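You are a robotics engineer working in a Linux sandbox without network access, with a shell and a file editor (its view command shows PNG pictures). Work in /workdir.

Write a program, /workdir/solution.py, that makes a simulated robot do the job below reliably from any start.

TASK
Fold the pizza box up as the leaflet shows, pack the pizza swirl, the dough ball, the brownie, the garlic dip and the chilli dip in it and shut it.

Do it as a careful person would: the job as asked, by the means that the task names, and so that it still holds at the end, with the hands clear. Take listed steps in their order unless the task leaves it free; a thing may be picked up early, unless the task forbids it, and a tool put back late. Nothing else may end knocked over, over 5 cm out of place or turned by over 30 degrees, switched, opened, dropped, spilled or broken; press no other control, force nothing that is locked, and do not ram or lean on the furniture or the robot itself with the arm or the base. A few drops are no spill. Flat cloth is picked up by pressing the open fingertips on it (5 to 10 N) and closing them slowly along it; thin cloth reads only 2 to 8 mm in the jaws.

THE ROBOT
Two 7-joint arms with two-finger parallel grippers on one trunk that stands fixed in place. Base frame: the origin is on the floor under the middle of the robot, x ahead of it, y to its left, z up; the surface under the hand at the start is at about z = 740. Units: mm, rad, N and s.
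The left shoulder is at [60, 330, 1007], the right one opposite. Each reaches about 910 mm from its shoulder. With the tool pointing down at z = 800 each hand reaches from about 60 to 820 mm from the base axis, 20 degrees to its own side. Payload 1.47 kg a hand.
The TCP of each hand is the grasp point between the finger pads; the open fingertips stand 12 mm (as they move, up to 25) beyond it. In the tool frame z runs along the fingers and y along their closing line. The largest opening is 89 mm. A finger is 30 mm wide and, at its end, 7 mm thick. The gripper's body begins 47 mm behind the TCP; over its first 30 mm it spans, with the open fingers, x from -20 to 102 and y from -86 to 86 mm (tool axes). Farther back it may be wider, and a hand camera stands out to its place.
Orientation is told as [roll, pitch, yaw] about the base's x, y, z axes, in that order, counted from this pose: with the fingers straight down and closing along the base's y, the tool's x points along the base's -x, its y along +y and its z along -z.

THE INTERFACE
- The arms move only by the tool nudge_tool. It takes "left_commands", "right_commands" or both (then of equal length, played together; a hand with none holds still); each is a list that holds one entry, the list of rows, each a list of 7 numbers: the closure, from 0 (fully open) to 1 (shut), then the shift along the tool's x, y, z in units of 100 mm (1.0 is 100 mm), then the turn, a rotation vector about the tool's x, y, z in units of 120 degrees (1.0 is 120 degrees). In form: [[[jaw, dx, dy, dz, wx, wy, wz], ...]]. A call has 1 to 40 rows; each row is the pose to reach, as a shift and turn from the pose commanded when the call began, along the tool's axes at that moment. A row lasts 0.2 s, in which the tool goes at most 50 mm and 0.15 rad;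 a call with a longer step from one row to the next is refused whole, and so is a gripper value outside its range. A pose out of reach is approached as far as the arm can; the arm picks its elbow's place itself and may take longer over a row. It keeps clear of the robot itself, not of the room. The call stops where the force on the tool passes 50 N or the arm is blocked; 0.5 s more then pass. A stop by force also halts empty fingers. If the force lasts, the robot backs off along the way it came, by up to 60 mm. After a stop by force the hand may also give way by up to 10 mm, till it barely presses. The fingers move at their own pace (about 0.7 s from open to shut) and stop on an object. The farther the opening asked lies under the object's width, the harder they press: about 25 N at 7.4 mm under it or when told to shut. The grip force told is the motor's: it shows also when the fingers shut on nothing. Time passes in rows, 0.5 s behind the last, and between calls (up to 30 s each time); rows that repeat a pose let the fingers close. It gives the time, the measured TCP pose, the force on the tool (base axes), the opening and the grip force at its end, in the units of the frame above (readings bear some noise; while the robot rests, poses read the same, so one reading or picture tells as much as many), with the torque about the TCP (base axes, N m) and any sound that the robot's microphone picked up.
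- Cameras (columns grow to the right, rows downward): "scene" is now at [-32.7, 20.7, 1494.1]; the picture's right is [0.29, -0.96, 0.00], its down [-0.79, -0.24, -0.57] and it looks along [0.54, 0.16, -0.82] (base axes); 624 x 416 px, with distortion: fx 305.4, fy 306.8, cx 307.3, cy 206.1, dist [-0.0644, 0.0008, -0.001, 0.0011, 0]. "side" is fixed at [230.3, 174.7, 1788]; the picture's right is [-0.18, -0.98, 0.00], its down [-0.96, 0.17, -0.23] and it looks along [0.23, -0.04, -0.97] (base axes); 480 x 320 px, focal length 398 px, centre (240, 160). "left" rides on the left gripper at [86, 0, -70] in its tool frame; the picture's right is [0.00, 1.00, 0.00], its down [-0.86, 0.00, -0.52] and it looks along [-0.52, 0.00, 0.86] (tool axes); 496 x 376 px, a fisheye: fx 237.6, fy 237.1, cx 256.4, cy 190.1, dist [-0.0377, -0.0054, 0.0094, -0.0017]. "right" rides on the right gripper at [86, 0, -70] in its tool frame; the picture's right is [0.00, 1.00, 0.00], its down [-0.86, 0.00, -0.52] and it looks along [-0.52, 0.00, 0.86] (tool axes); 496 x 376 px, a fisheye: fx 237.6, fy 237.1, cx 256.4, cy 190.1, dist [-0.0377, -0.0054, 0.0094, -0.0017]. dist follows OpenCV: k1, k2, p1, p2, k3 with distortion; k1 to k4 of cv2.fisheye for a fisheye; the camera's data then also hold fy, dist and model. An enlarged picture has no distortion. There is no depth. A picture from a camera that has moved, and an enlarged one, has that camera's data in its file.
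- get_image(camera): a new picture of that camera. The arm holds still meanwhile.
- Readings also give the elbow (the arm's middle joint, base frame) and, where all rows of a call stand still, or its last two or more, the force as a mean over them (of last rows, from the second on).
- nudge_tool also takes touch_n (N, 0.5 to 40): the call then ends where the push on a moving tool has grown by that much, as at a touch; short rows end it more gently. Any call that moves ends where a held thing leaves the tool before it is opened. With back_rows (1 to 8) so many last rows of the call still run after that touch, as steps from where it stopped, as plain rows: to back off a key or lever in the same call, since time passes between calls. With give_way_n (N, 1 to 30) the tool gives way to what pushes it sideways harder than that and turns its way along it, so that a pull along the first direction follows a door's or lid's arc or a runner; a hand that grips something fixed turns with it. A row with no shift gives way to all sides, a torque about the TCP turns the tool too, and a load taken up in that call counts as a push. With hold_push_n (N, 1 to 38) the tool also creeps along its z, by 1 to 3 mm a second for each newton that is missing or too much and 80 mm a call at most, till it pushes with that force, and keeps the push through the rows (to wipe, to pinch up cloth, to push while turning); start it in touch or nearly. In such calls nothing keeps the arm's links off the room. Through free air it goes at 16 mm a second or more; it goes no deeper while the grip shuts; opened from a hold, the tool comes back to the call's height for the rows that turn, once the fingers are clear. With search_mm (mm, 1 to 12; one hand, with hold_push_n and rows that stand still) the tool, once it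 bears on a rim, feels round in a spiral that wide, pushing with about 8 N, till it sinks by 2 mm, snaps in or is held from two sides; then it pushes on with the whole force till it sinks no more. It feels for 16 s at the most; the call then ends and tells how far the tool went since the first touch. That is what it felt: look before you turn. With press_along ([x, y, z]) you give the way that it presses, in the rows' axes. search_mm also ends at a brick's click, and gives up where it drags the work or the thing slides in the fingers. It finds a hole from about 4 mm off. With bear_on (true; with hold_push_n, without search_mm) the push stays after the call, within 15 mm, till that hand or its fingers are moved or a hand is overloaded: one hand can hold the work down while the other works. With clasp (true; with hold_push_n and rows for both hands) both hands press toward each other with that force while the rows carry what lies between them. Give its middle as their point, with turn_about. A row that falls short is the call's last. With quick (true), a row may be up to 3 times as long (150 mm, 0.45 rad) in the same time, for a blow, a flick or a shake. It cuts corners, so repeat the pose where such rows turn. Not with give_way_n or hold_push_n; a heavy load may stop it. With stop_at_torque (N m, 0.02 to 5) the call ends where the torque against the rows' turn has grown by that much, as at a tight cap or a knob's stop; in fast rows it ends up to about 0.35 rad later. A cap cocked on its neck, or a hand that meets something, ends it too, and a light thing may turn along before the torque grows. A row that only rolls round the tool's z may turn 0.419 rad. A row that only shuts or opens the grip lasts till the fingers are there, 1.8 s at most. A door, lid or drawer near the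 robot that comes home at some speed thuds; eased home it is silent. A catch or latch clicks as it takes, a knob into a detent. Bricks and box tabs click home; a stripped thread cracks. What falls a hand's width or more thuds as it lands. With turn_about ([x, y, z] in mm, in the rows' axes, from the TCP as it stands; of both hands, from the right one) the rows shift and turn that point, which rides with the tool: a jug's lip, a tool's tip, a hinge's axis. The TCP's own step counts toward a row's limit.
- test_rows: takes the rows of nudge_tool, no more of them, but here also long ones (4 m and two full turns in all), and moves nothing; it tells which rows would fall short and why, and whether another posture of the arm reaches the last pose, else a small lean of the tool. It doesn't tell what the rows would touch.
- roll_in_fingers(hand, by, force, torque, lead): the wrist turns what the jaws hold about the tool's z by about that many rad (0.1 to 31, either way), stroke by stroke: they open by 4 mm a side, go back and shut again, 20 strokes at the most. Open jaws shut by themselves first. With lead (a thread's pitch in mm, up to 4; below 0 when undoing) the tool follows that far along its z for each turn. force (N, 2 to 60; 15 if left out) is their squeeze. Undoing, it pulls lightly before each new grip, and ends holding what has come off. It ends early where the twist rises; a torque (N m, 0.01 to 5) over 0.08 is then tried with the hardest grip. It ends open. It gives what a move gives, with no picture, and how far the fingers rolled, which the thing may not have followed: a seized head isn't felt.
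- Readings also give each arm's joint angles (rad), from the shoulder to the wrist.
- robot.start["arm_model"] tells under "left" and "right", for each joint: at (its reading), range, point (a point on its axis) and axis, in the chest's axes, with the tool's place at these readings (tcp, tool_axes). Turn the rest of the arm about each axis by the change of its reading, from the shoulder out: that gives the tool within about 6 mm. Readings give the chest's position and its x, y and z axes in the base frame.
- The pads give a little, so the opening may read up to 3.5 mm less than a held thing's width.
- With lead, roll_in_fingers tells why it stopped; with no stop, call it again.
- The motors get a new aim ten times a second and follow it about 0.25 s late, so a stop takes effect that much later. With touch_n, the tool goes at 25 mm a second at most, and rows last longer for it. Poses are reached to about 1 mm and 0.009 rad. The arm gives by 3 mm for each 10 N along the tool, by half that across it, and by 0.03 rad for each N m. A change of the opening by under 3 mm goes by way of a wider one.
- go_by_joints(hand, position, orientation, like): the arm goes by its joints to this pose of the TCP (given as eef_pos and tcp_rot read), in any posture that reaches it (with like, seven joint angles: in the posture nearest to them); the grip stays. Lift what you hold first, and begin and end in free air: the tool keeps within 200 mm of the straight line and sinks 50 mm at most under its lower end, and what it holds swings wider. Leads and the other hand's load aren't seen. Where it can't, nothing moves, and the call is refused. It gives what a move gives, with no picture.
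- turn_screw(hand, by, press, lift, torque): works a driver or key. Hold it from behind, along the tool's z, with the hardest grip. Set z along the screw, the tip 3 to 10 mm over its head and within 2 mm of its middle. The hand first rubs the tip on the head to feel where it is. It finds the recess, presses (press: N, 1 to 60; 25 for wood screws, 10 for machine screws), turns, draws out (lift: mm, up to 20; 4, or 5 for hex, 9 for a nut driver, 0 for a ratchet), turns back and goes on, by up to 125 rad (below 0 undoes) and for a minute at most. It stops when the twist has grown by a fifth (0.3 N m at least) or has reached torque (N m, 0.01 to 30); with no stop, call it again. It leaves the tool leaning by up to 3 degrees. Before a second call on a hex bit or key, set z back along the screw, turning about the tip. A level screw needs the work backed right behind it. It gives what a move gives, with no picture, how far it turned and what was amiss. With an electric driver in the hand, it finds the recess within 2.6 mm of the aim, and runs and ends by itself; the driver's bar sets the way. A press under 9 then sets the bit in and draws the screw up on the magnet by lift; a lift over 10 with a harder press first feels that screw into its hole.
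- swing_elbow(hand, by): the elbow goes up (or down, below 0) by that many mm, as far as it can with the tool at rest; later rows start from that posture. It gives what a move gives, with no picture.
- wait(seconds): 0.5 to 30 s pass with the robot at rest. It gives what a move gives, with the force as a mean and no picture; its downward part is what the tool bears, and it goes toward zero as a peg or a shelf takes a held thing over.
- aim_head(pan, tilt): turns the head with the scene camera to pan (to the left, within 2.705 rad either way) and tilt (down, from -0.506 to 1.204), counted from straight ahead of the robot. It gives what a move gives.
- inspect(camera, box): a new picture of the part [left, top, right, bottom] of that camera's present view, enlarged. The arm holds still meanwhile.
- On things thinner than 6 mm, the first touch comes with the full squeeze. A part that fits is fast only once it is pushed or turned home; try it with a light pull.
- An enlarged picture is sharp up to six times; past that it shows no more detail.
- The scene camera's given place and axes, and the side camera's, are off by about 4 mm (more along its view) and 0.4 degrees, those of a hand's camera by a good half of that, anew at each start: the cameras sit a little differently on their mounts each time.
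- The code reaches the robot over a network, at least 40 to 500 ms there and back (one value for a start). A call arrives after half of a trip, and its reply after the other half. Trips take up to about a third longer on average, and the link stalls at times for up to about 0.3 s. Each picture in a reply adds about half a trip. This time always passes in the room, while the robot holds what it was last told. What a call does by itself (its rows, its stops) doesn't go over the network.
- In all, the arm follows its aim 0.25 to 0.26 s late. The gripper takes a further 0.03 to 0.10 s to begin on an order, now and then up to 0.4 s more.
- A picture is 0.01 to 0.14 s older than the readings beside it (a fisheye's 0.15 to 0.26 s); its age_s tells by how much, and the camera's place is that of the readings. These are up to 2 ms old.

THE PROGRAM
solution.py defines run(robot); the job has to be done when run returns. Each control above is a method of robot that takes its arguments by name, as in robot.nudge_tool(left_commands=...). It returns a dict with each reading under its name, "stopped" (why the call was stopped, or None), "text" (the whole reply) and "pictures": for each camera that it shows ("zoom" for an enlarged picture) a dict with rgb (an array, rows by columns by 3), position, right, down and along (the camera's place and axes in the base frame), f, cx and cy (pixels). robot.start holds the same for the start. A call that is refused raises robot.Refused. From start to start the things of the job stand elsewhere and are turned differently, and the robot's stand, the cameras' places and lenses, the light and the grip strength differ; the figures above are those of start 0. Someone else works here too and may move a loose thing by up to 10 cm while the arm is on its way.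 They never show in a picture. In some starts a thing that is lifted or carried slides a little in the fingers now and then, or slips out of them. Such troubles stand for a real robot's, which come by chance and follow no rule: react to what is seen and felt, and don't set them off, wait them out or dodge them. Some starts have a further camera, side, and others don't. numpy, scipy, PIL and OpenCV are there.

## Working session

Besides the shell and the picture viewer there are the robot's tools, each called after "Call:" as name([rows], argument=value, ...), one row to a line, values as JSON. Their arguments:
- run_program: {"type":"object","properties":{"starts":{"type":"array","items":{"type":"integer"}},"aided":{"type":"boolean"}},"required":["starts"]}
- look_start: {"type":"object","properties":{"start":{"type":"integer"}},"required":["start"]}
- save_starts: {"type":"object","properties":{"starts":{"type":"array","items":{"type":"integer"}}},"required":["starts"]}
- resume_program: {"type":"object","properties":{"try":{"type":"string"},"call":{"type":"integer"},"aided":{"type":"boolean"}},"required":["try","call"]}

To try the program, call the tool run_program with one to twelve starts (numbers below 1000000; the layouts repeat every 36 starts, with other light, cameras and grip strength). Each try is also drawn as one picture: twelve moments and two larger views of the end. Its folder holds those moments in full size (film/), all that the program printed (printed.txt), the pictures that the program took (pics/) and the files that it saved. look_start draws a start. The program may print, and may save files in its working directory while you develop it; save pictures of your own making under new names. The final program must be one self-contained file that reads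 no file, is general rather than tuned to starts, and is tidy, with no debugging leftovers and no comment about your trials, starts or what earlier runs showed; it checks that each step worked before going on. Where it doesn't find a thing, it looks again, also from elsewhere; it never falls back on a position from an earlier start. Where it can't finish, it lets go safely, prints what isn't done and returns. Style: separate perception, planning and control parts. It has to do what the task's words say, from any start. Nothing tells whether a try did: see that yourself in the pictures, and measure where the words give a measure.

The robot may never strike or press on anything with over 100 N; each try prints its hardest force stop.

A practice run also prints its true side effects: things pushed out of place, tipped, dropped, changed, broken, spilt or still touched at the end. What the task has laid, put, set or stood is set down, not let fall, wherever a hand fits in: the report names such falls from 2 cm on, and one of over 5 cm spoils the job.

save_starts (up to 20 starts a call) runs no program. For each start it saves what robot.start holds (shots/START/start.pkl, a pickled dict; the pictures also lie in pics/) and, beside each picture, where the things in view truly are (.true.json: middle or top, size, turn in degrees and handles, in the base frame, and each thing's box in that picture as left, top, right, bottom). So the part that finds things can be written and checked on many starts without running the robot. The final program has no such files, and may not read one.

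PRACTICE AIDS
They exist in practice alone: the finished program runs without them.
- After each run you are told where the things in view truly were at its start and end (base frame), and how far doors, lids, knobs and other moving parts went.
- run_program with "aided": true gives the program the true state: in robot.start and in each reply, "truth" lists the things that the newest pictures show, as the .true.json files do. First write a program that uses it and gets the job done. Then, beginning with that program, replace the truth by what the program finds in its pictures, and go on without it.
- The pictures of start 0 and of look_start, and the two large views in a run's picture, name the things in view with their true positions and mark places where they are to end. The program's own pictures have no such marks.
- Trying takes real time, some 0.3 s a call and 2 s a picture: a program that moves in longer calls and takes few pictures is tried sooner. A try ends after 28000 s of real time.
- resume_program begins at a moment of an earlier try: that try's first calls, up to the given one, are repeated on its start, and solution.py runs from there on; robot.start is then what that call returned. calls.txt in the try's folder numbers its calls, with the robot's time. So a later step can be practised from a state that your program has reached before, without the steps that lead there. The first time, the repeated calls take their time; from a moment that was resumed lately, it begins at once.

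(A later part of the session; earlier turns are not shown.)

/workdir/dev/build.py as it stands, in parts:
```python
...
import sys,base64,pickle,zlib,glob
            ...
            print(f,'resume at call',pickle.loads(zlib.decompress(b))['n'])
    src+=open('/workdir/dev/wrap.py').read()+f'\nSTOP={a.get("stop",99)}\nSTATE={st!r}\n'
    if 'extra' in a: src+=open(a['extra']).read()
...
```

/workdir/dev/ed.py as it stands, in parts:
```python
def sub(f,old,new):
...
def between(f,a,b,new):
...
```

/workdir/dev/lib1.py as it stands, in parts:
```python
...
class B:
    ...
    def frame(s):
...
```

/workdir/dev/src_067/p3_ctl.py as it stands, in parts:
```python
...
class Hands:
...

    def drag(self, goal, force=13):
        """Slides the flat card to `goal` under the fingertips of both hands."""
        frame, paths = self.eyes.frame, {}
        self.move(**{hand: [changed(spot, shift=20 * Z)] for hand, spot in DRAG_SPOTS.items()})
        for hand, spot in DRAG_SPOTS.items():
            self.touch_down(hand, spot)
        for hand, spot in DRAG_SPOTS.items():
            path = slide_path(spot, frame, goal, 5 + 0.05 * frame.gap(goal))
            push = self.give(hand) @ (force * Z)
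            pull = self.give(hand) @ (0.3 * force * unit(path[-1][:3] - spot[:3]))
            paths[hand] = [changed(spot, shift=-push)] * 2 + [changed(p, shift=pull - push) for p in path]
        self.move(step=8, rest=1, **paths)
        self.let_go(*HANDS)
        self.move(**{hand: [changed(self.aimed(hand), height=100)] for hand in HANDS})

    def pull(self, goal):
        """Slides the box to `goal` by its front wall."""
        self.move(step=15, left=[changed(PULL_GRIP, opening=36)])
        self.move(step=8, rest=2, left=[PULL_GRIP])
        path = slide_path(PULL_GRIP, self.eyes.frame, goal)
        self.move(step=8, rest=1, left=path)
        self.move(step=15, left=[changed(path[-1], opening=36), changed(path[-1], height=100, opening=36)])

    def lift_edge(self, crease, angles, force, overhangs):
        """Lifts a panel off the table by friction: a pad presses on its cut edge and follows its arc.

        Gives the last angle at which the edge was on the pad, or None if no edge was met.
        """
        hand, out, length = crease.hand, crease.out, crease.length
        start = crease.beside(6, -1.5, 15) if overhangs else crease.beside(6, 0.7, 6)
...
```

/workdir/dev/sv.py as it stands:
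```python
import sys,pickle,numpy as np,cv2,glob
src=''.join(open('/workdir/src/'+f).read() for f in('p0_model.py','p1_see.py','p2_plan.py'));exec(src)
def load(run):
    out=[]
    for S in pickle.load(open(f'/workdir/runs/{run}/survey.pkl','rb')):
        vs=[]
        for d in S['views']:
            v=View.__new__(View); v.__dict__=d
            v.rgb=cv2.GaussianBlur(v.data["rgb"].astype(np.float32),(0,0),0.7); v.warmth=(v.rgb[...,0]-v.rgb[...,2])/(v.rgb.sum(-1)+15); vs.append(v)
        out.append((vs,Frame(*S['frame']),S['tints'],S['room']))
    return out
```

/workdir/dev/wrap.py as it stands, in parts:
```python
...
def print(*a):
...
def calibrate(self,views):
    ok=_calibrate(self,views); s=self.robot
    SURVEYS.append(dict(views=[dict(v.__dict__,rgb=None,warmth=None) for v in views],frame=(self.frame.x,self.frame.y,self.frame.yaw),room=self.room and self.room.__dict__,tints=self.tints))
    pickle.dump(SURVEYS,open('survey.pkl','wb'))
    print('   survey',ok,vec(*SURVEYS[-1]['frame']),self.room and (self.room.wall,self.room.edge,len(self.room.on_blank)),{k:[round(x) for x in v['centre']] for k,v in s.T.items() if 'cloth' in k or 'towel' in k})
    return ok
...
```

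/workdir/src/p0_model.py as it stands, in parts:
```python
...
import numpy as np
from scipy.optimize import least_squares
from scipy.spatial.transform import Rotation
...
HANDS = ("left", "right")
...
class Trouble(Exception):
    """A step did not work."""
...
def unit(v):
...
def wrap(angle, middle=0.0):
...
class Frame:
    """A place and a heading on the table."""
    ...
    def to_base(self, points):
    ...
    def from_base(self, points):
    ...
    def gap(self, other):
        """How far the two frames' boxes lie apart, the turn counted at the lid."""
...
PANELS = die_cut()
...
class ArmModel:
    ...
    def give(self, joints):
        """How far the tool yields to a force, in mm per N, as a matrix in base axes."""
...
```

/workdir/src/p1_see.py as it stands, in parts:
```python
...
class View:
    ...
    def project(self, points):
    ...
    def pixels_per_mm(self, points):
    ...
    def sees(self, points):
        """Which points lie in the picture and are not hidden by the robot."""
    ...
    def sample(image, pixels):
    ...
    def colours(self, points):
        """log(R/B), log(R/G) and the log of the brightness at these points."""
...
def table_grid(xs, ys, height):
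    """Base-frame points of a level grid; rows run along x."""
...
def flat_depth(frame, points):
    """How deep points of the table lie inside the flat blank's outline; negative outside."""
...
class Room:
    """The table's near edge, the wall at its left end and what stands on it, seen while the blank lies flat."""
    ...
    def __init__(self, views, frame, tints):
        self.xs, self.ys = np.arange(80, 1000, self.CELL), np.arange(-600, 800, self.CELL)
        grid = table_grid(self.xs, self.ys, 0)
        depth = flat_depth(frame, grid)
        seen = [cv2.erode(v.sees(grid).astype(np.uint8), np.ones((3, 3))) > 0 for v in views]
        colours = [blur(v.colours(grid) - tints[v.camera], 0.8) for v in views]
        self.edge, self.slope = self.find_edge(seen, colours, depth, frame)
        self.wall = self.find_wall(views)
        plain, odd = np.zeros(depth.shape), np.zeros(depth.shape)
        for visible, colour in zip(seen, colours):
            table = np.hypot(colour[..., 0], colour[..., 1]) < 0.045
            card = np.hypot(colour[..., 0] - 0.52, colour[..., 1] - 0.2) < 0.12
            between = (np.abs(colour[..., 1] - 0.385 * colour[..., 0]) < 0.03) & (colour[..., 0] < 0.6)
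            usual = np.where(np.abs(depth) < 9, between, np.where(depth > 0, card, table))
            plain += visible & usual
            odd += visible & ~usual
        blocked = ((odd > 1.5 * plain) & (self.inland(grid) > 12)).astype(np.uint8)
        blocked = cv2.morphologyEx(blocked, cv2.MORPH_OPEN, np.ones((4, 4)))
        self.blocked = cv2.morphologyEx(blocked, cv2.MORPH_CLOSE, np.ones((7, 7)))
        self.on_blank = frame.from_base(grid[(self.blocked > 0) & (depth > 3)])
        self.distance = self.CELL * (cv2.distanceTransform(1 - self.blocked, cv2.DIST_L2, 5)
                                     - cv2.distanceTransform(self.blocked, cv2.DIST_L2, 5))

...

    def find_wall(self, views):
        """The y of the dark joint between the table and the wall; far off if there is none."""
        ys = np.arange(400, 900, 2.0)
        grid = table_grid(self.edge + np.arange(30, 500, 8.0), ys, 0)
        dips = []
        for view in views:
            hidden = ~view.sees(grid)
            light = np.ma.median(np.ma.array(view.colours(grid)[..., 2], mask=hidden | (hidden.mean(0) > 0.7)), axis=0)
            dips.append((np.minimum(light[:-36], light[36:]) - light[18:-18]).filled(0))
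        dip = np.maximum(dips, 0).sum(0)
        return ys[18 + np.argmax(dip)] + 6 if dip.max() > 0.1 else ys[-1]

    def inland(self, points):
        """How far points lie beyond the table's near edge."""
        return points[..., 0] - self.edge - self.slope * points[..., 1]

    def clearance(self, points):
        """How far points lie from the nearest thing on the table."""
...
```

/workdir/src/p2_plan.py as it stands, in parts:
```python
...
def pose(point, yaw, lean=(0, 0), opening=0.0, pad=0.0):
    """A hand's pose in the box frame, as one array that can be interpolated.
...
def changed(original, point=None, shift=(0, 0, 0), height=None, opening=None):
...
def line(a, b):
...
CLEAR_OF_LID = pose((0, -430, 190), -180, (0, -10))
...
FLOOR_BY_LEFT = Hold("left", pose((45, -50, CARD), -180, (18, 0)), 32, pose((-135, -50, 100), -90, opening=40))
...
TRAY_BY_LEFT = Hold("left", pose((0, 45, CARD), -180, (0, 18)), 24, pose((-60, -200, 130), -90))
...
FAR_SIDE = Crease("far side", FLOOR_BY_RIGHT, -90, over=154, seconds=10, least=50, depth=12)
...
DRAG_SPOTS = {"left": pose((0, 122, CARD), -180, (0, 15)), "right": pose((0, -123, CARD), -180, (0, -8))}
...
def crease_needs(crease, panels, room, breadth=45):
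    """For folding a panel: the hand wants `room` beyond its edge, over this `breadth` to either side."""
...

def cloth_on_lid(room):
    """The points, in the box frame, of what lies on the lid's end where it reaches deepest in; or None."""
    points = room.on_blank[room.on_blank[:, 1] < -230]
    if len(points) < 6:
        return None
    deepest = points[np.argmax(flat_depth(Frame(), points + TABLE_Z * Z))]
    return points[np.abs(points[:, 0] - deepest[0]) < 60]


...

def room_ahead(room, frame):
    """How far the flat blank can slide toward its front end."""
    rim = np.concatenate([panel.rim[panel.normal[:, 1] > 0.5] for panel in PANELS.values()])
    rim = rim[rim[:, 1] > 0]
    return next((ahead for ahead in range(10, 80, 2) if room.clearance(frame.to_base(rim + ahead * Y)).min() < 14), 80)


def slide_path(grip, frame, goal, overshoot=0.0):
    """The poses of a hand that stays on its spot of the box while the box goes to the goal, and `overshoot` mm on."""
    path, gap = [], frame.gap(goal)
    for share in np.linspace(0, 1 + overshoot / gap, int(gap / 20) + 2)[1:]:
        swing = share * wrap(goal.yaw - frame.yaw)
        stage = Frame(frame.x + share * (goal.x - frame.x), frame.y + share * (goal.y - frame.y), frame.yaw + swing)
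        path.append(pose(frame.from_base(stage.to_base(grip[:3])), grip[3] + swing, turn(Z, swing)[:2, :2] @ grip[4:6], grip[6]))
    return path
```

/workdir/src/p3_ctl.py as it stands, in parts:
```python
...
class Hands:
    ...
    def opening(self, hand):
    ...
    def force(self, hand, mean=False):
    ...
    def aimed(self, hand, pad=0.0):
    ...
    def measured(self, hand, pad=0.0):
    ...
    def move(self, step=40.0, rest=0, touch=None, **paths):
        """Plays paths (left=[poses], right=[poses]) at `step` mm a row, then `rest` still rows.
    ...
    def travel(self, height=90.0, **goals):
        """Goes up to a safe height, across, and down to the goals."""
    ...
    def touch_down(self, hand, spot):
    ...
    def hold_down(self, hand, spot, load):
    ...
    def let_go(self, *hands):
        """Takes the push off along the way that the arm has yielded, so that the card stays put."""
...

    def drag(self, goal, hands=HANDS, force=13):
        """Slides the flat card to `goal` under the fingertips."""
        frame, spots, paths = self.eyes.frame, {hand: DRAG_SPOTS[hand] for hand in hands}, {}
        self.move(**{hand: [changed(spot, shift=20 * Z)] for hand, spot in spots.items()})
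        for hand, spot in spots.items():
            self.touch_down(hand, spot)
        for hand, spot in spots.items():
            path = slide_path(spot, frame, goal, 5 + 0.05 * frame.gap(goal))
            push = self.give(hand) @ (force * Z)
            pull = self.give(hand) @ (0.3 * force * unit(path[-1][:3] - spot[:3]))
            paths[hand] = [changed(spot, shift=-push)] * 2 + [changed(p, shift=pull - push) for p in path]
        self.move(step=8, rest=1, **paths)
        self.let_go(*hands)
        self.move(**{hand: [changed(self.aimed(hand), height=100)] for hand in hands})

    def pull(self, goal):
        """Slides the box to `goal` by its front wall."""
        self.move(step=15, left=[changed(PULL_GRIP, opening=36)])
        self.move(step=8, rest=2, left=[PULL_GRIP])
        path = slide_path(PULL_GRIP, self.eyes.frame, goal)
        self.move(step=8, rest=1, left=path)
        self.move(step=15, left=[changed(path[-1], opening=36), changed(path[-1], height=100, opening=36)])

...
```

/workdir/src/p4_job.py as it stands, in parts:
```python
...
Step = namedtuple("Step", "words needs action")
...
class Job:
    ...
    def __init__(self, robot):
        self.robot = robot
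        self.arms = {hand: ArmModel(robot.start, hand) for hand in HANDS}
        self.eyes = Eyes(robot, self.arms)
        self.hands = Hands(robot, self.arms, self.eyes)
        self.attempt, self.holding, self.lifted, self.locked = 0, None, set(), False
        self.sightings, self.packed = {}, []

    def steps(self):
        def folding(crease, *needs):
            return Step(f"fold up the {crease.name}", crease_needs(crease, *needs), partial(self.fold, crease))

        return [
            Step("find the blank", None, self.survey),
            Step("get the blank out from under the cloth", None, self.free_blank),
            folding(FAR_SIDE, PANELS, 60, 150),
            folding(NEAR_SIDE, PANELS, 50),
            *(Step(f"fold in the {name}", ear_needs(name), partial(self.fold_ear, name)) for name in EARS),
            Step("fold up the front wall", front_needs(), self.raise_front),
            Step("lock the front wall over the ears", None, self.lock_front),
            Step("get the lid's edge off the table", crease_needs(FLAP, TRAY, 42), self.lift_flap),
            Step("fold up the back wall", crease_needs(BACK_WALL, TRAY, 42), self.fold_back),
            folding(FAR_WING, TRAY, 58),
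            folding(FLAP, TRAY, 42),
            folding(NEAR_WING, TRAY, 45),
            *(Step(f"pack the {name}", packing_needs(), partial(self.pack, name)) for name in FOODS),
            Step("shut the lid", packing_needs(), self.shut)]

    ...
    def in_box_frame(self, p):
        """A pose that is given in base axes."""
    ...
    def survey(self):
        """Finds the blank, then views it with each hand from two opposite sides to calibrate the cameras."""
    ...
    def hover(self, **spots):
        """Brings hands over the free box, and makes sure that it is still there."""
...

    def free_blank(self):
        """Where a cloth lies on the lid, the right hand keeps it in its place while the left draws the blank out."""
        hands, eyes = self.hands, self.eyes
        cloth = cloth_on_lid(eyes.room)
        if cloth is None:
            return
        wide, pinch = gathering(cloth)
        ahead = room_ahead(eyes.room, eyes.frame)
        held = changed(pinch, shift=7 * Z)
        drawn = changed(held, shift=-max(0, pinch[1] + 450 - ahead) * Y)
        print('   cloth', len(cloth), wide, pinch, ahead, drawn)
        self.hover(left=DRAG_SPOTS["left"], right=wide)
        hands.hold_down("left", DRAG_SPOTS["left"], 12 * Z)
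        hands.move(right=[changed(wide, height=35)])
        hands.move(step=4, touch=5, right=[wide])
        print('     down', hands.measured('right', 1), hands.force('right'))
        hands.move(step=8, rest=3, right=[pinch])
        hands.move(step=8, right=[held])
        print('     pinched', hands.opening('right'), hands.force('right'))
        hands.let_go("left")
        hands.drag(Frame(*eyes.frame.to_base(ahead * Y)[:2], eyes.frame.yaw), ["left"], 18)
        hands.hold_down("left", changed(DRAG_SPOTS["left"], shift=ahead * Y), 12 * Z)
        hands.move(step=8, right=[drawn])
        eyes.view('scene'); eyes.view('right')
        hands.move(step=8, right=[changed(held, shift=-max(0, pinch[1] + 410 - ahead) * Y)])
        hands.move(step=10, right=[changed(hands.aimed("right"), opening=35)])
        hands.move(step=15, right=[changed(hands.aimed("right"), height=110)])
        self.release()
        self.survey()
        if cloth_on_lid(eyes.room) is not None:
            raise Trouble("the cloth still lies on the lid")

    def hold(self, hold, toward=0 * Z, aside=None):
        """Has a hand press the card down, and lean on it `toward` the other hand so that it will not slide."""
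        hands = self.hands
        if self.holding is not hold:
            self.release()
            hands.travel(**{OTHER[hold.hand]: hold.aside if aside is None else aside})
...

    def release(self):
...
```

View /workdir/v.png

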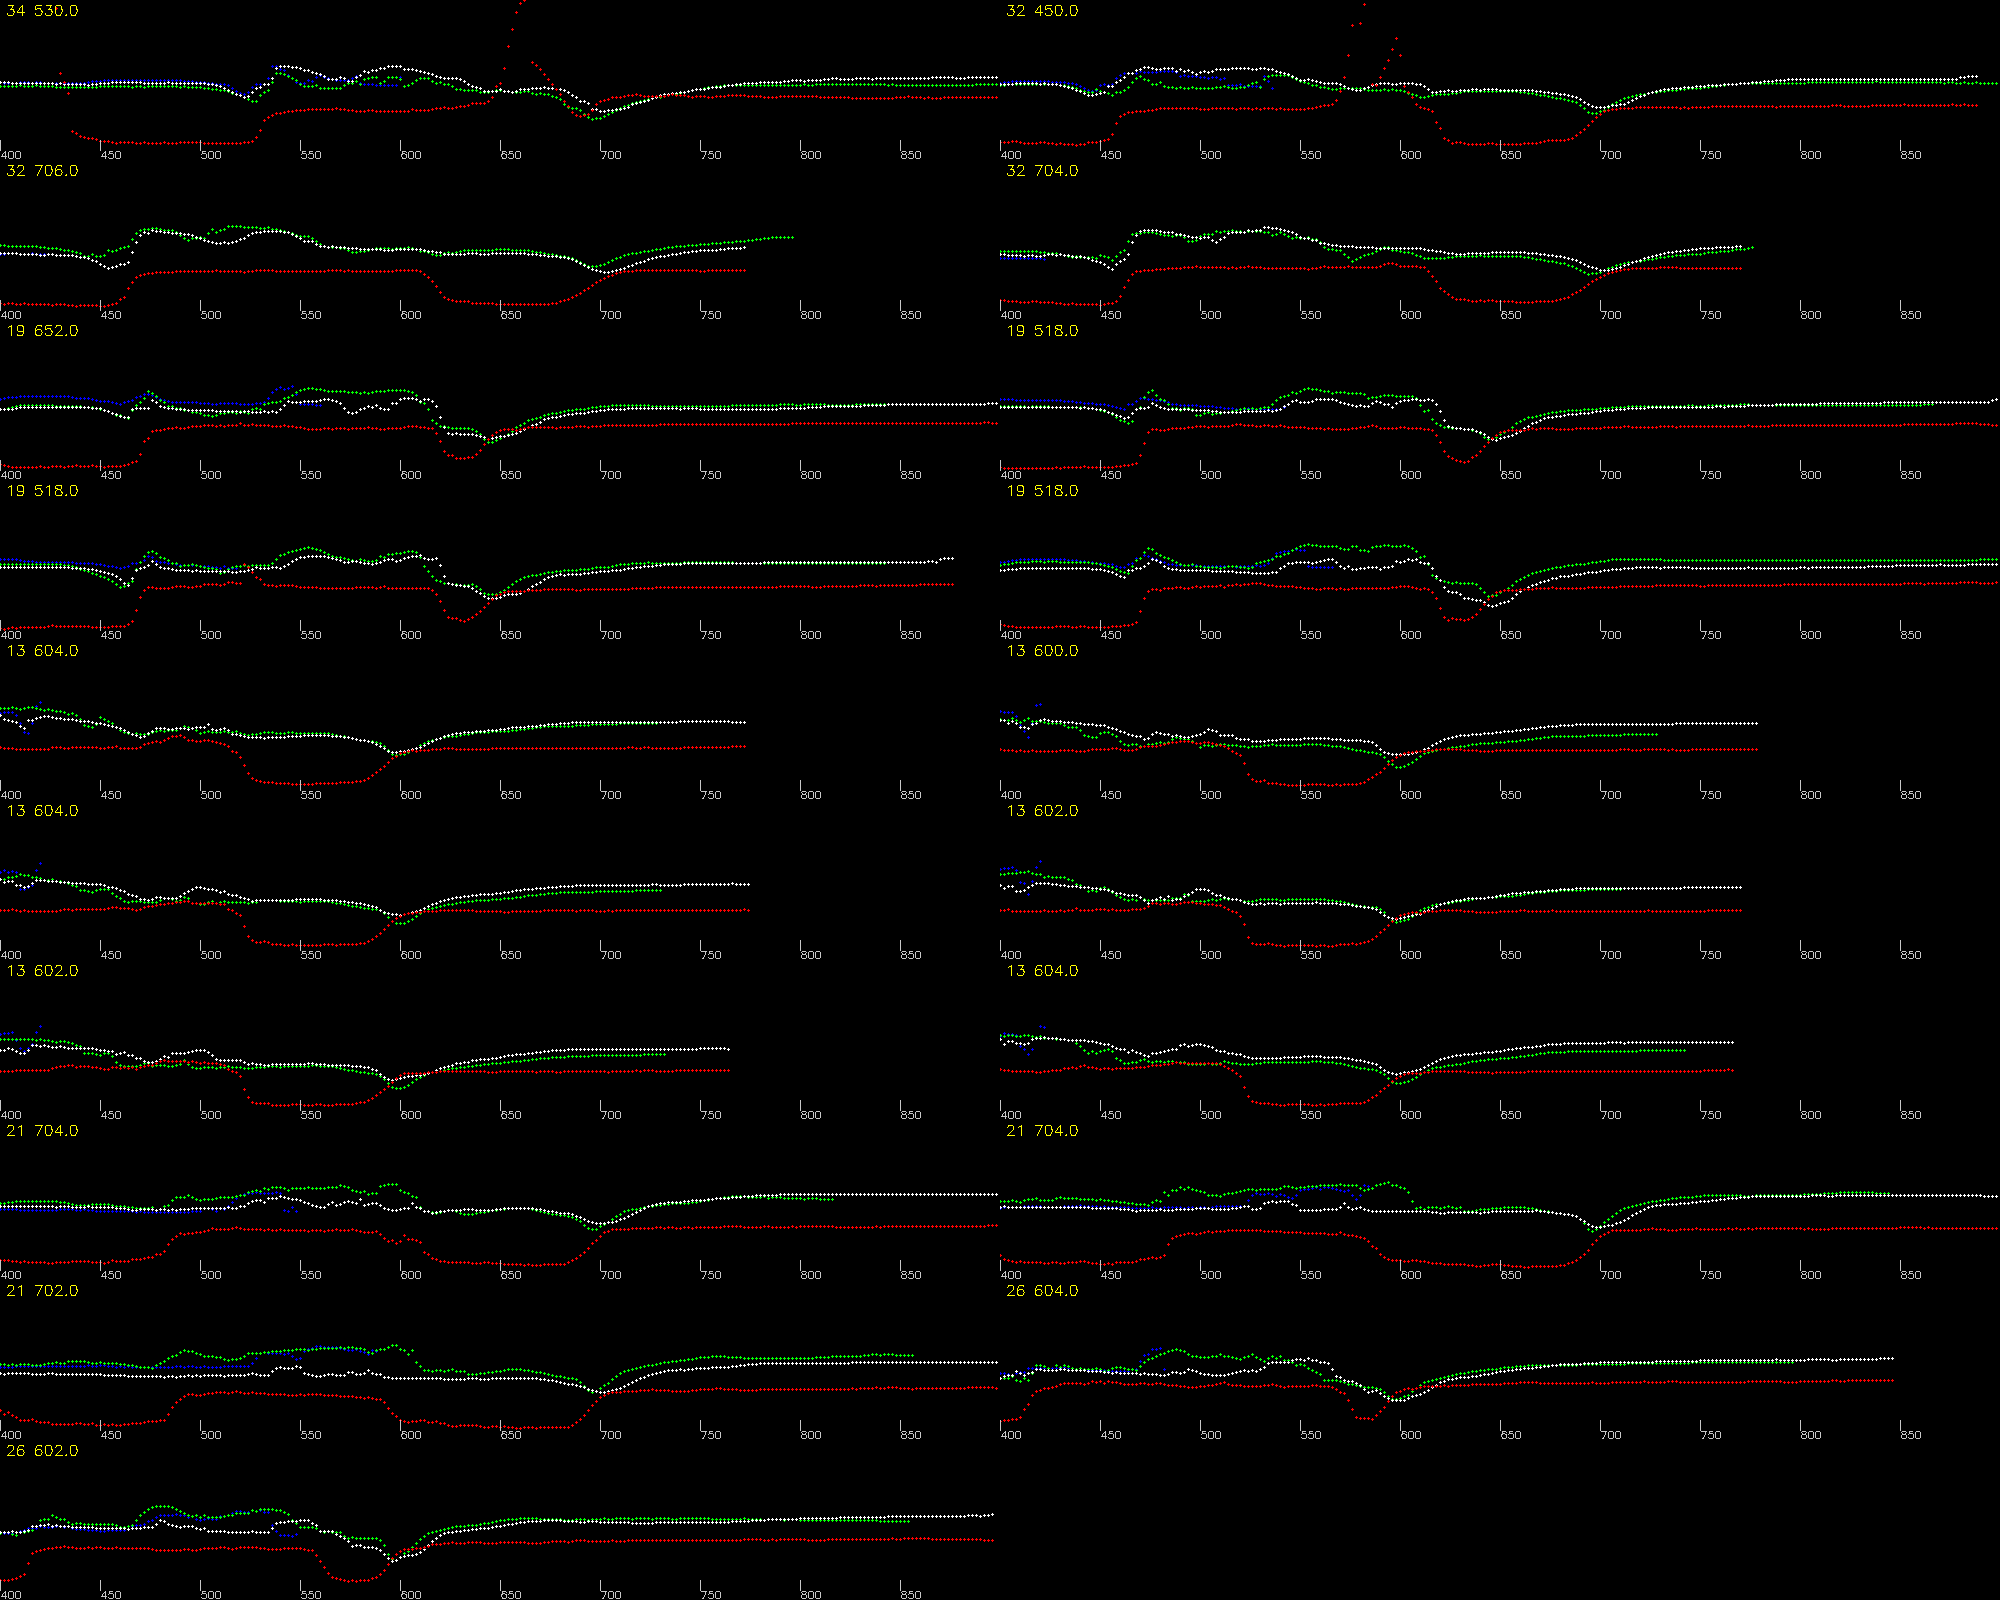

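```bash
cd /workdir; cat > /tmp/e.py <<'E'
exec(open('/workdir/dev/ed.py').read())
between('p1_see','    def find_wall(self, views):','    def inland(self','''    def find_wall(self, views):
        """The y of the wall's foot: the farthest dark line that the left hand sees; far off if there is none."""
        ys = np.arange(400, 900, 2.0)
        grid = table_grid(self.edge + np.arange(30, 500, 8.0), ys, 0)
        dips = []
        for view in (v for v in views if v.camera == "left"):
            hidden = ~view.sees(grid)
            light = np.ma.median(np.ma.array(view.colours(grid)[..., 2], mask=hidden | (hidden.mean(0) > 0.7)), axis=0)
            dips.append(np.minimum(light[:-36], light[36:]) - light[18:-18])
        dip = np.ma.mean(np.ma.stack(dips), axis=0).filled(0)
        peaks = (dip > max(0.1, 0.6 * dip.max())) & (dip == maximum_filter1d(dip, 25))
        return ys[18:-18][peaks][-1] + 4 if peaks.any() else ys[-1]

''')
sub('p0_model','from scipy.optimize import','from scipy.ndimage import maximum_filter1d\nfrom scipy.optimize import')
E
cat dev/ed.py; python /tmp/e.py; cat > dev/w3.py <<'E'
exec(open('/workdir/dev/sv.py').read())
for run in sys.argv[1:]:
  o=[]
  for vs,f,t,room in load(run):
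    r=Room.__new__(Room); r.__dict__=room; o.append(r.find_wall(vs))
  print(run,o)
E
python dev/w3.py 068_start{34,32,19,13,21,26}; sed -n '/def find_wall/,/def inland/p' src/p1_see.py
```

```text
def sub(f,old,new):
    p=f'/workdir/src/{f}.py' if '/' not in f else '/workdir/'+f; s=open(p).read(); assert s.count(old)==1,(s.count(old),old); open(p,'w').write(s.replace(old,new))
def between(f,a,b,new):
    p=f'/workdir/src/{f}.py' if '/' not in f else '/workdir/'+f; s=open(p).read(); assert s.count(a)==1,(s.count(a),a); i=s.index(a); j=s.index(b,i+1) if b else len(s); open(p,'w').write(s[:i]+new+s[j:])
068_start34 [np.float64(704.0)]
068_start32 [np.float64(702.0), np.float64(704.0), np.float64(702.0)]
068_start19 [np.float64(648.0), np.float64(650.0), np.float64(650.0), np.float64(650.0)]
068_start13 [np.float64(602.0), np.float64(604.0), np.float64(602.0), np.float64(602.0), np.float64(602.0), np.float64(602.0)]
068_start21 [np.float64(702.0), np.float64(700.0), np.float64(700.0)]
068_start26 [np.float64(600.0), np.float64(600.0)]
    def find_wall(self, views):
        """The y of the wall's foot: the farthest dark line that the left hand sees; far off if there is none."""
        ys = np.arange(400, 900, 2.0)
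        grid = table_grid(self.edge + np.arange(30, 500, 8.0), ys, 0)
        dips = []
        for view in (v for v in views if v.camera == "left"):
            hidden = ~view.sees(grid)
            light = np.ma.median(np.ma.array(view.colours(grid)[..., 2], mask=hidden | (hidden.mean(0) > 0.7)), axis=0)
            dips.append(np.minimum(light[:-36], light[36:]) - light[18:-18])
        dip = np.ma.mean(np.ma.stack(dips), axis=0).filled(0)
        peaks = (dip > max(0.1, 0.6 * dip.max())) & (dip == maximum_filter1d(dip, 25))
        return ys[18:-18][peaks][-1] + 4 if peaks.any() else ys[-1]

    def inland(self, points):
```

```bash
cd /workdir; cat > dev/w4.py <<'E'
exec(open('/workdir/dev/sv.py').read())
tiles=[]
for run in sys.argv[1:]:
    run,_,k=run.partition(':')
    vs,f,t,room=load(run)[int(k or 0)]
    r=Room.__new__(Room); r.__dict__=room
    X_,Y_=np.meshgrid(np.arange(220,-220,-1.0),np.arange(-200,-620,-1.0),indexing='ij')
    g=f.to_base(np.stack([X_,Y_,X_*0+8],-1))
    num=0;den=1e-6
    v=max([v for v in vs if v.camera=='right'],key=lambda v:(v.sees(g)*v.pixels_per_mm(g)).sum())
    im=np.clip(v.sample(v.rgb,v.project(g))*1.5,0,255).astype(np.uint8)[...,::-1].copy()
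    cs,_=cv2.findContours((r.clearance(g)<=0).astype(np.uint8),cv2.RETR_LIST,cv2.CHAIN_APPROX_NONE); cv2.drawContours(im,cs,-1,(0,0,255),1)
    for p in PANELS.values():
        cv2.polylines(im,[np.c_[-200-p.outline[:,1],220-p.outline[:,0]].round().astype(np.int32)],True,(0,255,0),1)
    for y in range(-250,-620,-50): cv2.putText(im,str(y),(-200-y-15,435),0,.35,(255,255,255)); cv2.line(im,(-200-y,415),(-200-y,424),(255,255,255))
    cv2.putText(im,f'{run} {f.x:.0f} {f.y:.0f} {f.yaw:.0f}',(5,15),0,.5,(255,255,255)); tiles.append(im)
while len(tiles)%3: tiles.append(tiles[0]*0)
cv2.imwrite('/workdir/v.png',np.vstack([np.hstack(tiles[i:i+3]) for i in range(0,len(tiles),3)]))
E
python dev/w4.py 068_start{13,21,26,32,19,34}; cat shots/13/pics/*scene*.true.json | python -c "
import json,sys
d=json.load(sys.stdin)
for t in (d if isinstance(d,list) else d.get('things',d)): 
    if 'pizza box ' not in t['name']: print({k:v for k,v in t.items() if k!='box'})"
```

```text
{'name': 'pizza box', 'centre': [413.0, 51.0, 741.0], 'size': [183.0, 193.0, 3.0], 'yaw': 167.0, 'tilt': 0, 'foot_top_z': [740.0, 743.0]}
{'name': 'pizza swirl', 'centre': [550.0, 451.0, 761.0], 'size': [53.0, 53.0, 23.0], 'yaw': -101.0, 'tilt': 0, 'foot_top_z': [750.0, 773.0]}
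{'name': 'dough ball', 'centre': [456.0, 468.0, 764.0], 'size': [46.0, 46.0, 29.0], 'yaw': -61.0, 'tilt': 0, 'foot_top_z': [750.0, 779.0]}
{'name': 'brownie', 'centre': [363.0, 486.0, 760.0], 'size': [48.0, 42.0, 21.0], 'yaw': -93.0, 'tilt': 0, 'foot_top_z': [750.0, 771.0]}
{'name': 'garlic dip', 'centre': [489.0, 383.0, 762.0], 'size': [47.0, 47.0, 24.0], 'yaw': 79.0, 'tilt': 0, 'foot_top_z': [750.0, 774.0]}
{'name': 'chilli dip', 'centre': [395.0, 401.0, 762.0], 'size': [47.0, 47.0, 24.0], 'yaw': 99.0, 'tilt': 0, 'foot_top_z': [750.0, 774.0]}
{'name': 'white serving board', 'centre': [449.0, 429.0, 745.0], 'size': [145.0, 300.0, 10.0], 'yaw': 79.0, 'tilt': 0, 'foot_top_z': [740.0, 750.0]}
```

View /workdir/v.png

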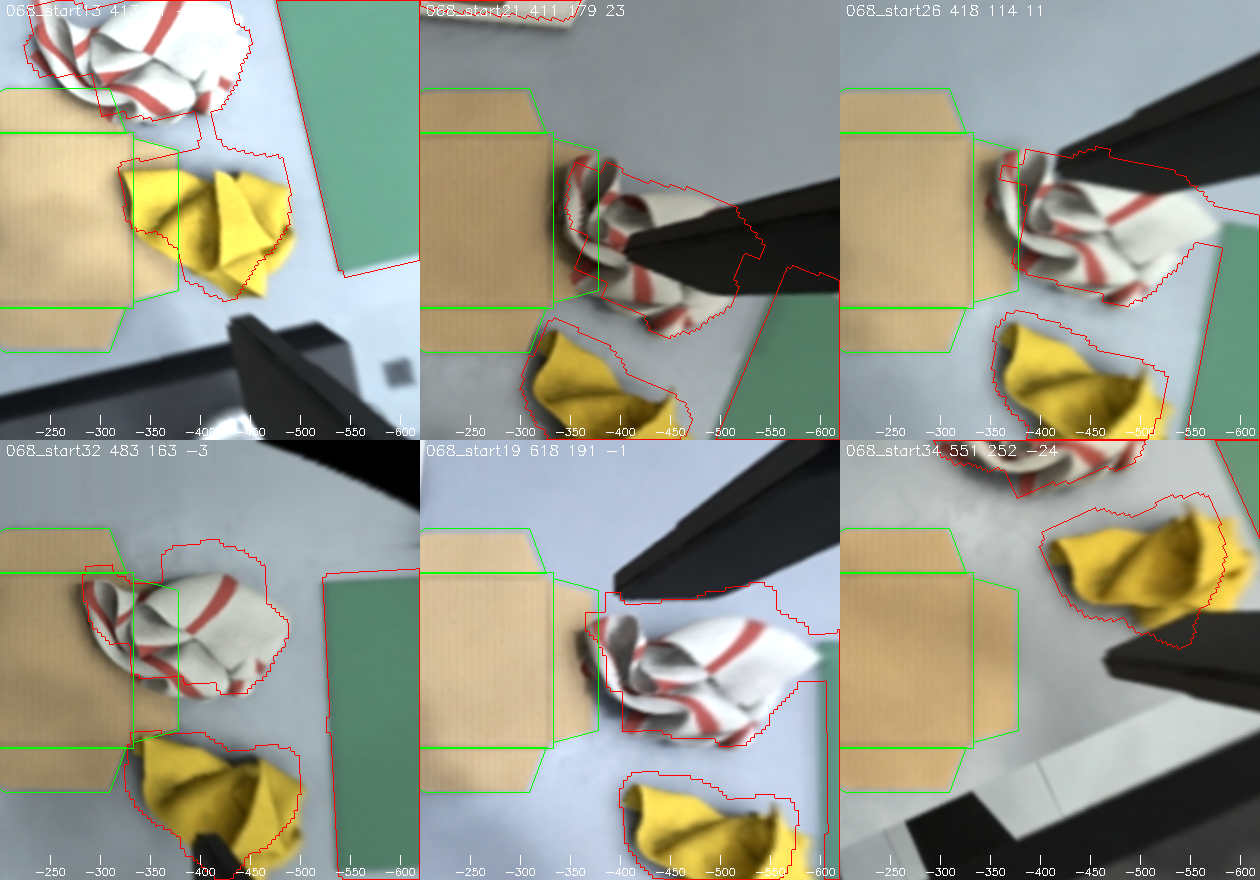

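```bash
cd /workdir; cat shots/13/pics/*right*.true.json shots/32/pics/*right*.true.json shots/21/pics/*side*.true.json shots/26/pics/*right*.true.json 2>/dev/null | tr -d ' \n' | grep -o '{"name":"[^}]*}' | grep -v -i 'pizzabox\|dip\|brownie\|dough\|swirl' | sort -u | cut -c1-200 | head; cat > /tmp/e.py <<'E'
exec(open('/workdir/dev/ed.py').read())
between('p2_plan','def cloth_on_lid(room):','def room_ahead','''def cloth_pinch(room, frame):
    """For a cloth that lies on the lid: where to pinch it beside the card, and how far it reaches in from there."""
    overlap = room.on_blank[room.on_blank[:, 1] < -230]
    if len(overlap) < 6:
        return None, 0
    deepest = overlap[np.argmax(flat_depth(Frame(), overlap))]
    overlap = overlap[np.abs(overlap[:, 0] - deepest[0]) < 60]
    spots = np.mgrid[-190:191:4, -420:-340:3, 0:1].reshape(3, -1).T
    swept = spots[:, None] + line((-45, 0, 0), (45, 0, 0))
    on_card = flat_depth(Frame(), swept + 20 * Y).max(1) > 0
    on_cloth = (room.clearance(frame.to_base(swept)) < 0).mean(1)
    spot = spots[np.argmin(np.linalg.norm(spots - overlap.mean(0), axis=1) - 50 * on_cloth + 1000 * on_card)]
    return pose(spot, -270, opening=80), overlap[:, 1].max() - spot[1]


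''')
between('p4_job','    def free_blank(self):','    def hold(self, hold','''    def free_blank(self):
        """The right hand draws a cloth off the lid, and puts it back once the left has slid the blank away."""
        hands, eyes = self.hands, self.eyes
        pinch, overlap = cloth_pinch(eyes.room, eyes.frame)
        if pinch is None:
            return
        ahead, held = room_ahead(eyes.room, eyes.frame), changed(pinch, height=18, opening=0)
        print('   cloth', pinch, overlap, ahead)
        self.hover(left=DRAG_SPOTS["left"], right=pinch)
        hands.hold_down("left", DRAG_SPOTS["left"], 25 * Z)
        hands.move(right=[changed(pinch, height=40)])
        hands.move(step=4, touch=7, right=[pinch])
        print('     down', hands.measured('right'), hands.force('right'))
        hands.move(step=8, rest=3, right=[changed(hands.measured("right"), opening=0)])
        print('     pinched', hands.opening('right'), hands.force('right'))
        for share in (0, .25, .5, .75, 1):
            hands.move(step=10, right=[changed(held, shift=-share * (overlap + 70) * Y)])
        eyes.view('scene'); eyes.view('right')
        hands.let_go("left")
        if ahead > 15:
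            hands.drag(Frame(*eyes.frame.to_base(ahead * Y)[:2], eyes.frame.yaw), ["left"], 18)
        hands.move(step=10, right=[held, changed(held, opening=40), changed(held, height=110, opening=40)])
        self.survey()
        if cloth_pinch(eyes.room, eyes.frame)[0] is not None:
            raise Trouble("a cloth still lies on the lid")

''')
E
python /tmp/e.py; cat > dev/w5.py <<'E'
exec(open('/workdir/dev/sv.py').read())
np.set_printoptions(precision=1,suppress=True)
for run in sys.argv[1:]:
    vs,f,t,room=load(run)[0]
    r=Room.__new__(Room); r.__dict__=room; print(run,cloth_pinch(r,f),room_ahead(r,f))
E
python dev/w5.py 068_start{34,32,19,13,21,26}; python dev/build.py stop=2
```

```text
{"name":"whiteservingboard","centre":[383.0,527.0,745.0],"size":[145.0,300.0,10.0],"yaw":95.0,"tilt":0,"foot_top_z":[740.0,750.0],"box":[425,-2,513,156]}
{"name":"whiteservingboard","centre":[420.0,478.0,745.0],"size":[145.0,300.0,10.0],"yaw":-97.0,"tilt":0,"foot_top_z":[740.0,750.0],"box":[376,14,500,185]}
{"name":"whiteservingboard","centre":[427.0,533.0,745.0],"size":[145.0,300.0,10.0],"yaw":-76.0,"tilt":0,"foot_top_z":[740.0,750.0],"box":[304,192,383,320]}
{"name":"whiteservingboard","centre":[449.0,429.0,745.0],"size":[145.0,300.0,10.0],"yaw":79.0,"tilt":0,"foot_top_z":[740.0,750.0],"box":[377,21,504,203]}
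068_start34 (None, 0) 10
068_start32 (array([  38., -399.,    0., -270.,    0.,    0.,   80.,    0.]), np.float64(115.5324248936991)) 10
068_start19 (array([  22., -399.,    0., -270.,    0.,    0.,   80.,    0.]), np.float64(32.31278352627203)) 48
068_start13 (array([  26., -399.,    0., -270.,    0.,    0.,   80.,    0.]), np.float64(79.96273663423557)) 80
068_start21 (array([   6., -399.,    0., -270.,    0.,    0.,   80.,    0.]), np.float64(52.64989046200998)) 42
068_start26 (array([  22., -399.,    0., -270.,    0.,    0.,   80.,    0.]), np.float64(38.04523634550986)) 66
1916 lines
```

```bash
cd /workdir; python dev/rect2.py 068_start{32,19,13,21}
```

```text
(no output)
```

View /workdir/v.png

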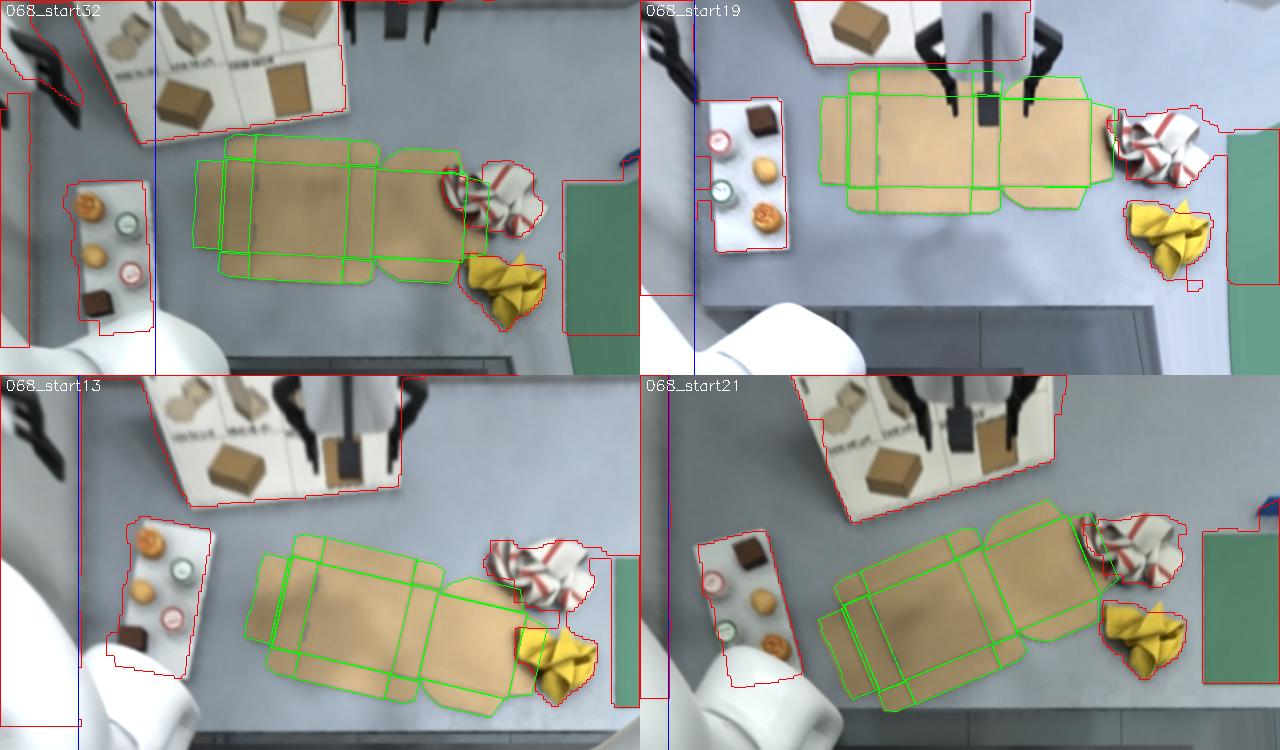

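```bash
cd /workdir; cat > /tmp/e.py <<'E'
exec(open('/workdir/dev/ed.py').read())
between('p2_plan','def cloth_pinch(room, frame):','def slide_path','''def cloth_pulls(room, frame):
    """For each cloth that lies on the lid: where to pinch it beside the card and where to draw that to, in base axes."""
    spots = np.mgrid[-190:191:4, -420:-340:3, 0:1].reshape(3, -1).T
    swept = spots[:, None] + line((-45, 0, 0), (45, 0, 0))
    cost = 1000 * (flat_depth(Frame(), swept + 20 * Y).max(1) > 0) - 50 * (room.clearance(frame.to_base(swept)) < 0).mean(1)
    pulls = []
    for overlap in room.on_blank:
        if len(overlap) > 5 and overlap[:, 1].max() < -230:
            spot = spots[np.argmin(cost + np.linalg.norm(spots - overlap.mean(0), axis=1))]
            ends = frame.to_base([spot, spot - (overlap[:, 1].max() - spot[1] + 70) * Y])
            pulls.append([pose(end * (1, 1, 0), frame.yaw - 270, opening=80) for end in ends])
    return pulls


''')
sub('p1_see','''        self.on_blank = frame.from_base(grid[(self.blocked > 0) & (depth > 3)])
''','''        count, things = cv2.connectedComponents(self.blocked * (depth > 3))
        self.on_blank = [frame.from_base(grid[things == i]) for i in range(1, count)]
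''')
between('p4_job','    def free_blank(self):','    def hold(self, hold','''    def park_cloths(self):
        """Holds the blank and draws off it what cloth lies on its lid."""
        pulls = cloth_pulls(self.eyes.room, self.eyes.frame)
        print('   cloths', pulls)
        for home, parked in pulls[len(self.parked):]:
            self.hold(FLOOR_BY_LEFT, -Y, aside=CLEAR_OF_LID)
            self.hands.draw_cloth(self.in_box_frame(home), self.in_box_frame(parked))
            self.parked.append((parked, home))
        self.release()

    def return_cloths(self):
        """Draws the cloths back to where they lay, now that the blank has been slid away from there."""
        if not self.parked:
            return
        while self.parked:
            self.hands.draw_cloth(*map(self.in_box_frame, self.parked.pop()))
        self.survey()
        self.park_cloths()
        if self.parked:
            raise Trouble("a cloth still lay on the lid")

''')
sub('p4_job','''            Step("get the blank out from under the cloth", None, self.free_blank),
            folding(FAR_SIDE, PANELS, 60, 150),
''','''            Step("get the cloth off the blank", None, self.park_cloths),
            Step("put the cloth back", crease_needs(FAR_SIDE, PANELS, 60, 150), self.return_cloths),
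            folding(FAR_SIDE, PANELS, 60, 150),
''')
sub('p4_job','self.sightings, self.packed = {}, []','self.parked, self.sightings, self.packed = [], {}, []')
between('p3_ctl','    def drag(self, goal, hands=HANDS, force=13):','    def pull(self, goal):','''    def drag(self, goal, force=13):
        """Slides the flat card to `goal` under the fingertips."""
        frame, paths = self.eyes.frame, {}
        self.move(**{hand: [changed(spot, shift=20 * Z)] for hand, spot in DRAG_SPOTS.items()})
        for hand, spot in DRAG_SPOTS.items():
            self.touch_down(hand, spot)
        for hand, spot in DRAG_SPOTS.items():
            path = slide_path(spot, frame, goal, 5 + 0.05 * frame.gap(goal))
            push = self.give(hand) @ (force * Z)
            pull = self.give(hand) @ (0.3 * force * unit(path[-1][:3] - spot[:3]))
            paths[hand] = [changed(spot, shift=-push)] * 2 + [changed(p, shift=pull - push) for p in path]
        self.move(step=8, rest=1, **paths)
        self.let_go(*HANDS)
        self.move(**{hand: [changed(self.aimed(hand), height=100)] for hand in HANDS})

    def draw_cloth(self, start, end):
        """The right hand pinches up a cloth, draws it along just above the table and lets go of it."""
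        self.travel(right=changed(start, height=60))
        self.move(step=4, touch=7, right=[changed(start, height=-2)])
        print('     down', self.measured('right'), self.force('right'))
        self.move(step=8, rest=3, right=[changed(self.measured("right"), opening=0)])
        print('     pinched', self.opening('right'), self.force('right'))
        for share in (0, .25, .5, .75, 1):
            self.move(step=10, right=[changed(start + share * (end - start), height=26, opening=0)])
        self.eyes.view('scene')
        self.move(step=10, right=[changed(end, height=h, opening=w) for h, w in ((18, 0), (18, 50), (110, 50))])
        self.eyes.view('scene')

''')
sub('dev/wrap.py','len(self.room.on_blank))','[len(x) for x in self.room.on_blank])')
E
python /tmp/e.py; cat > dev/w5.py <<'E'
exec(open('/workdir/dev/sv.py').read())
np.set_printoptions(precision=1,suppress=True,linewidth=200)
for run in sys.argv[1:]:
    vs,f,t,room=load(run)[0]
    r=Room(vs,f,t); print(run,[(len(x),x.mean(0)[:2]) for x in r.on_blank],[[f.from_base(p[:3])[:2] for p in q] for q in cloth_pulls(r,f)])
E
python dev/w5.py 068_start{34,32,19,13,21,26}; python dev/build.py stop=3
```

```text
068_start34 [] []
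068_start32 [(15, array([ -75.3, -341.9])), (459, array([  40.7, -334.6]))] [[array([-122., -375.]), array([-122. , -488.4])], [array([  42., -399.]), array([  42. , -584.7])]]
068_start19 [(18, array([  36.2, -371.2]))] [[array([  18., -399.]), array([  18. , -501.3])]]
068_start13 [(261, array([  24.5, -350.9])), (26, array([ 117.9, -305.5]))] [[array([  26., -399.]), array([  26., -549.])], [array([ 150., -342.]), array([ 150. , -456.9])]]
068_start21 [(171, array([   4.1, -364.2]))] [[array([   6., -399.]), array([   6. , -521.6])]]
068_start26 [(5, array([ -38.2, -374.7])), (17, array([  46.1, -368.5]))] [[array([  22., -399.]), array([  22., -507.])]]
1918 lines
```

```bash
cd /workdir; cat > /tmp/e.py <<'E'
exec(open('/workdir/dev/ed.py').read())
between('p2_plan','    pulls = []\n','def slide_path','''    pulls = []
    for overlap in sorted(room.on_blank, key=len, reverse=True):
        spot = spots[np.argmin(cost + np.linalg.norm(spots - overlap.mean(0), axis=1))]
        ends = frame.to_base([spot, spot - (overlap[:, 1].max() - spot[1] + 70) * Y]) * (1, 1, 0)
        if len(overlap) > 5 and overlap[:, 1].max() < -230 and all(np.linalg.norm(ends[0] - p[:3]) > 100 for p, _ in pulls):
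            pulls.append([pose(end, frame.yaw - 270, opening=80) for end in ends])
    return pulls


''')
sub('p4_job','self.hold(FLOOR_BY_LEFT, -Y, aside=CLEAR_OF_LID)','self.hold(TRAY_BY_LEFT, aside=CLEAR_OF_LID)')
E
python /tmp/e.py; python dev/w5.py 068_start{32,13,26}; python dev/build.py stop=3
```

```text
068_start32 [(15, array([ -75.3, -341.9])), (459, array([  40.7, -334.6]))] [[array([  42., -399.]), array([  42. , -584.7])], [array([-122., -375.]), array([-122. , -488.4])]]
068_start13 [(261, array([  24.5, -350.9])), (26, array([ 117.9, -305.5]))] [[array([  26., -399.]), array([  26., -549.])], [array([ 150., -342.]), array([ 150. , -456.9])]]
068_start26 [(5, array([ -38.2, -374.7])), (17, array([  46.1, -368.5]))] [[array([  22., -399.]), array([  22., -507.])]]
1918 lines
```

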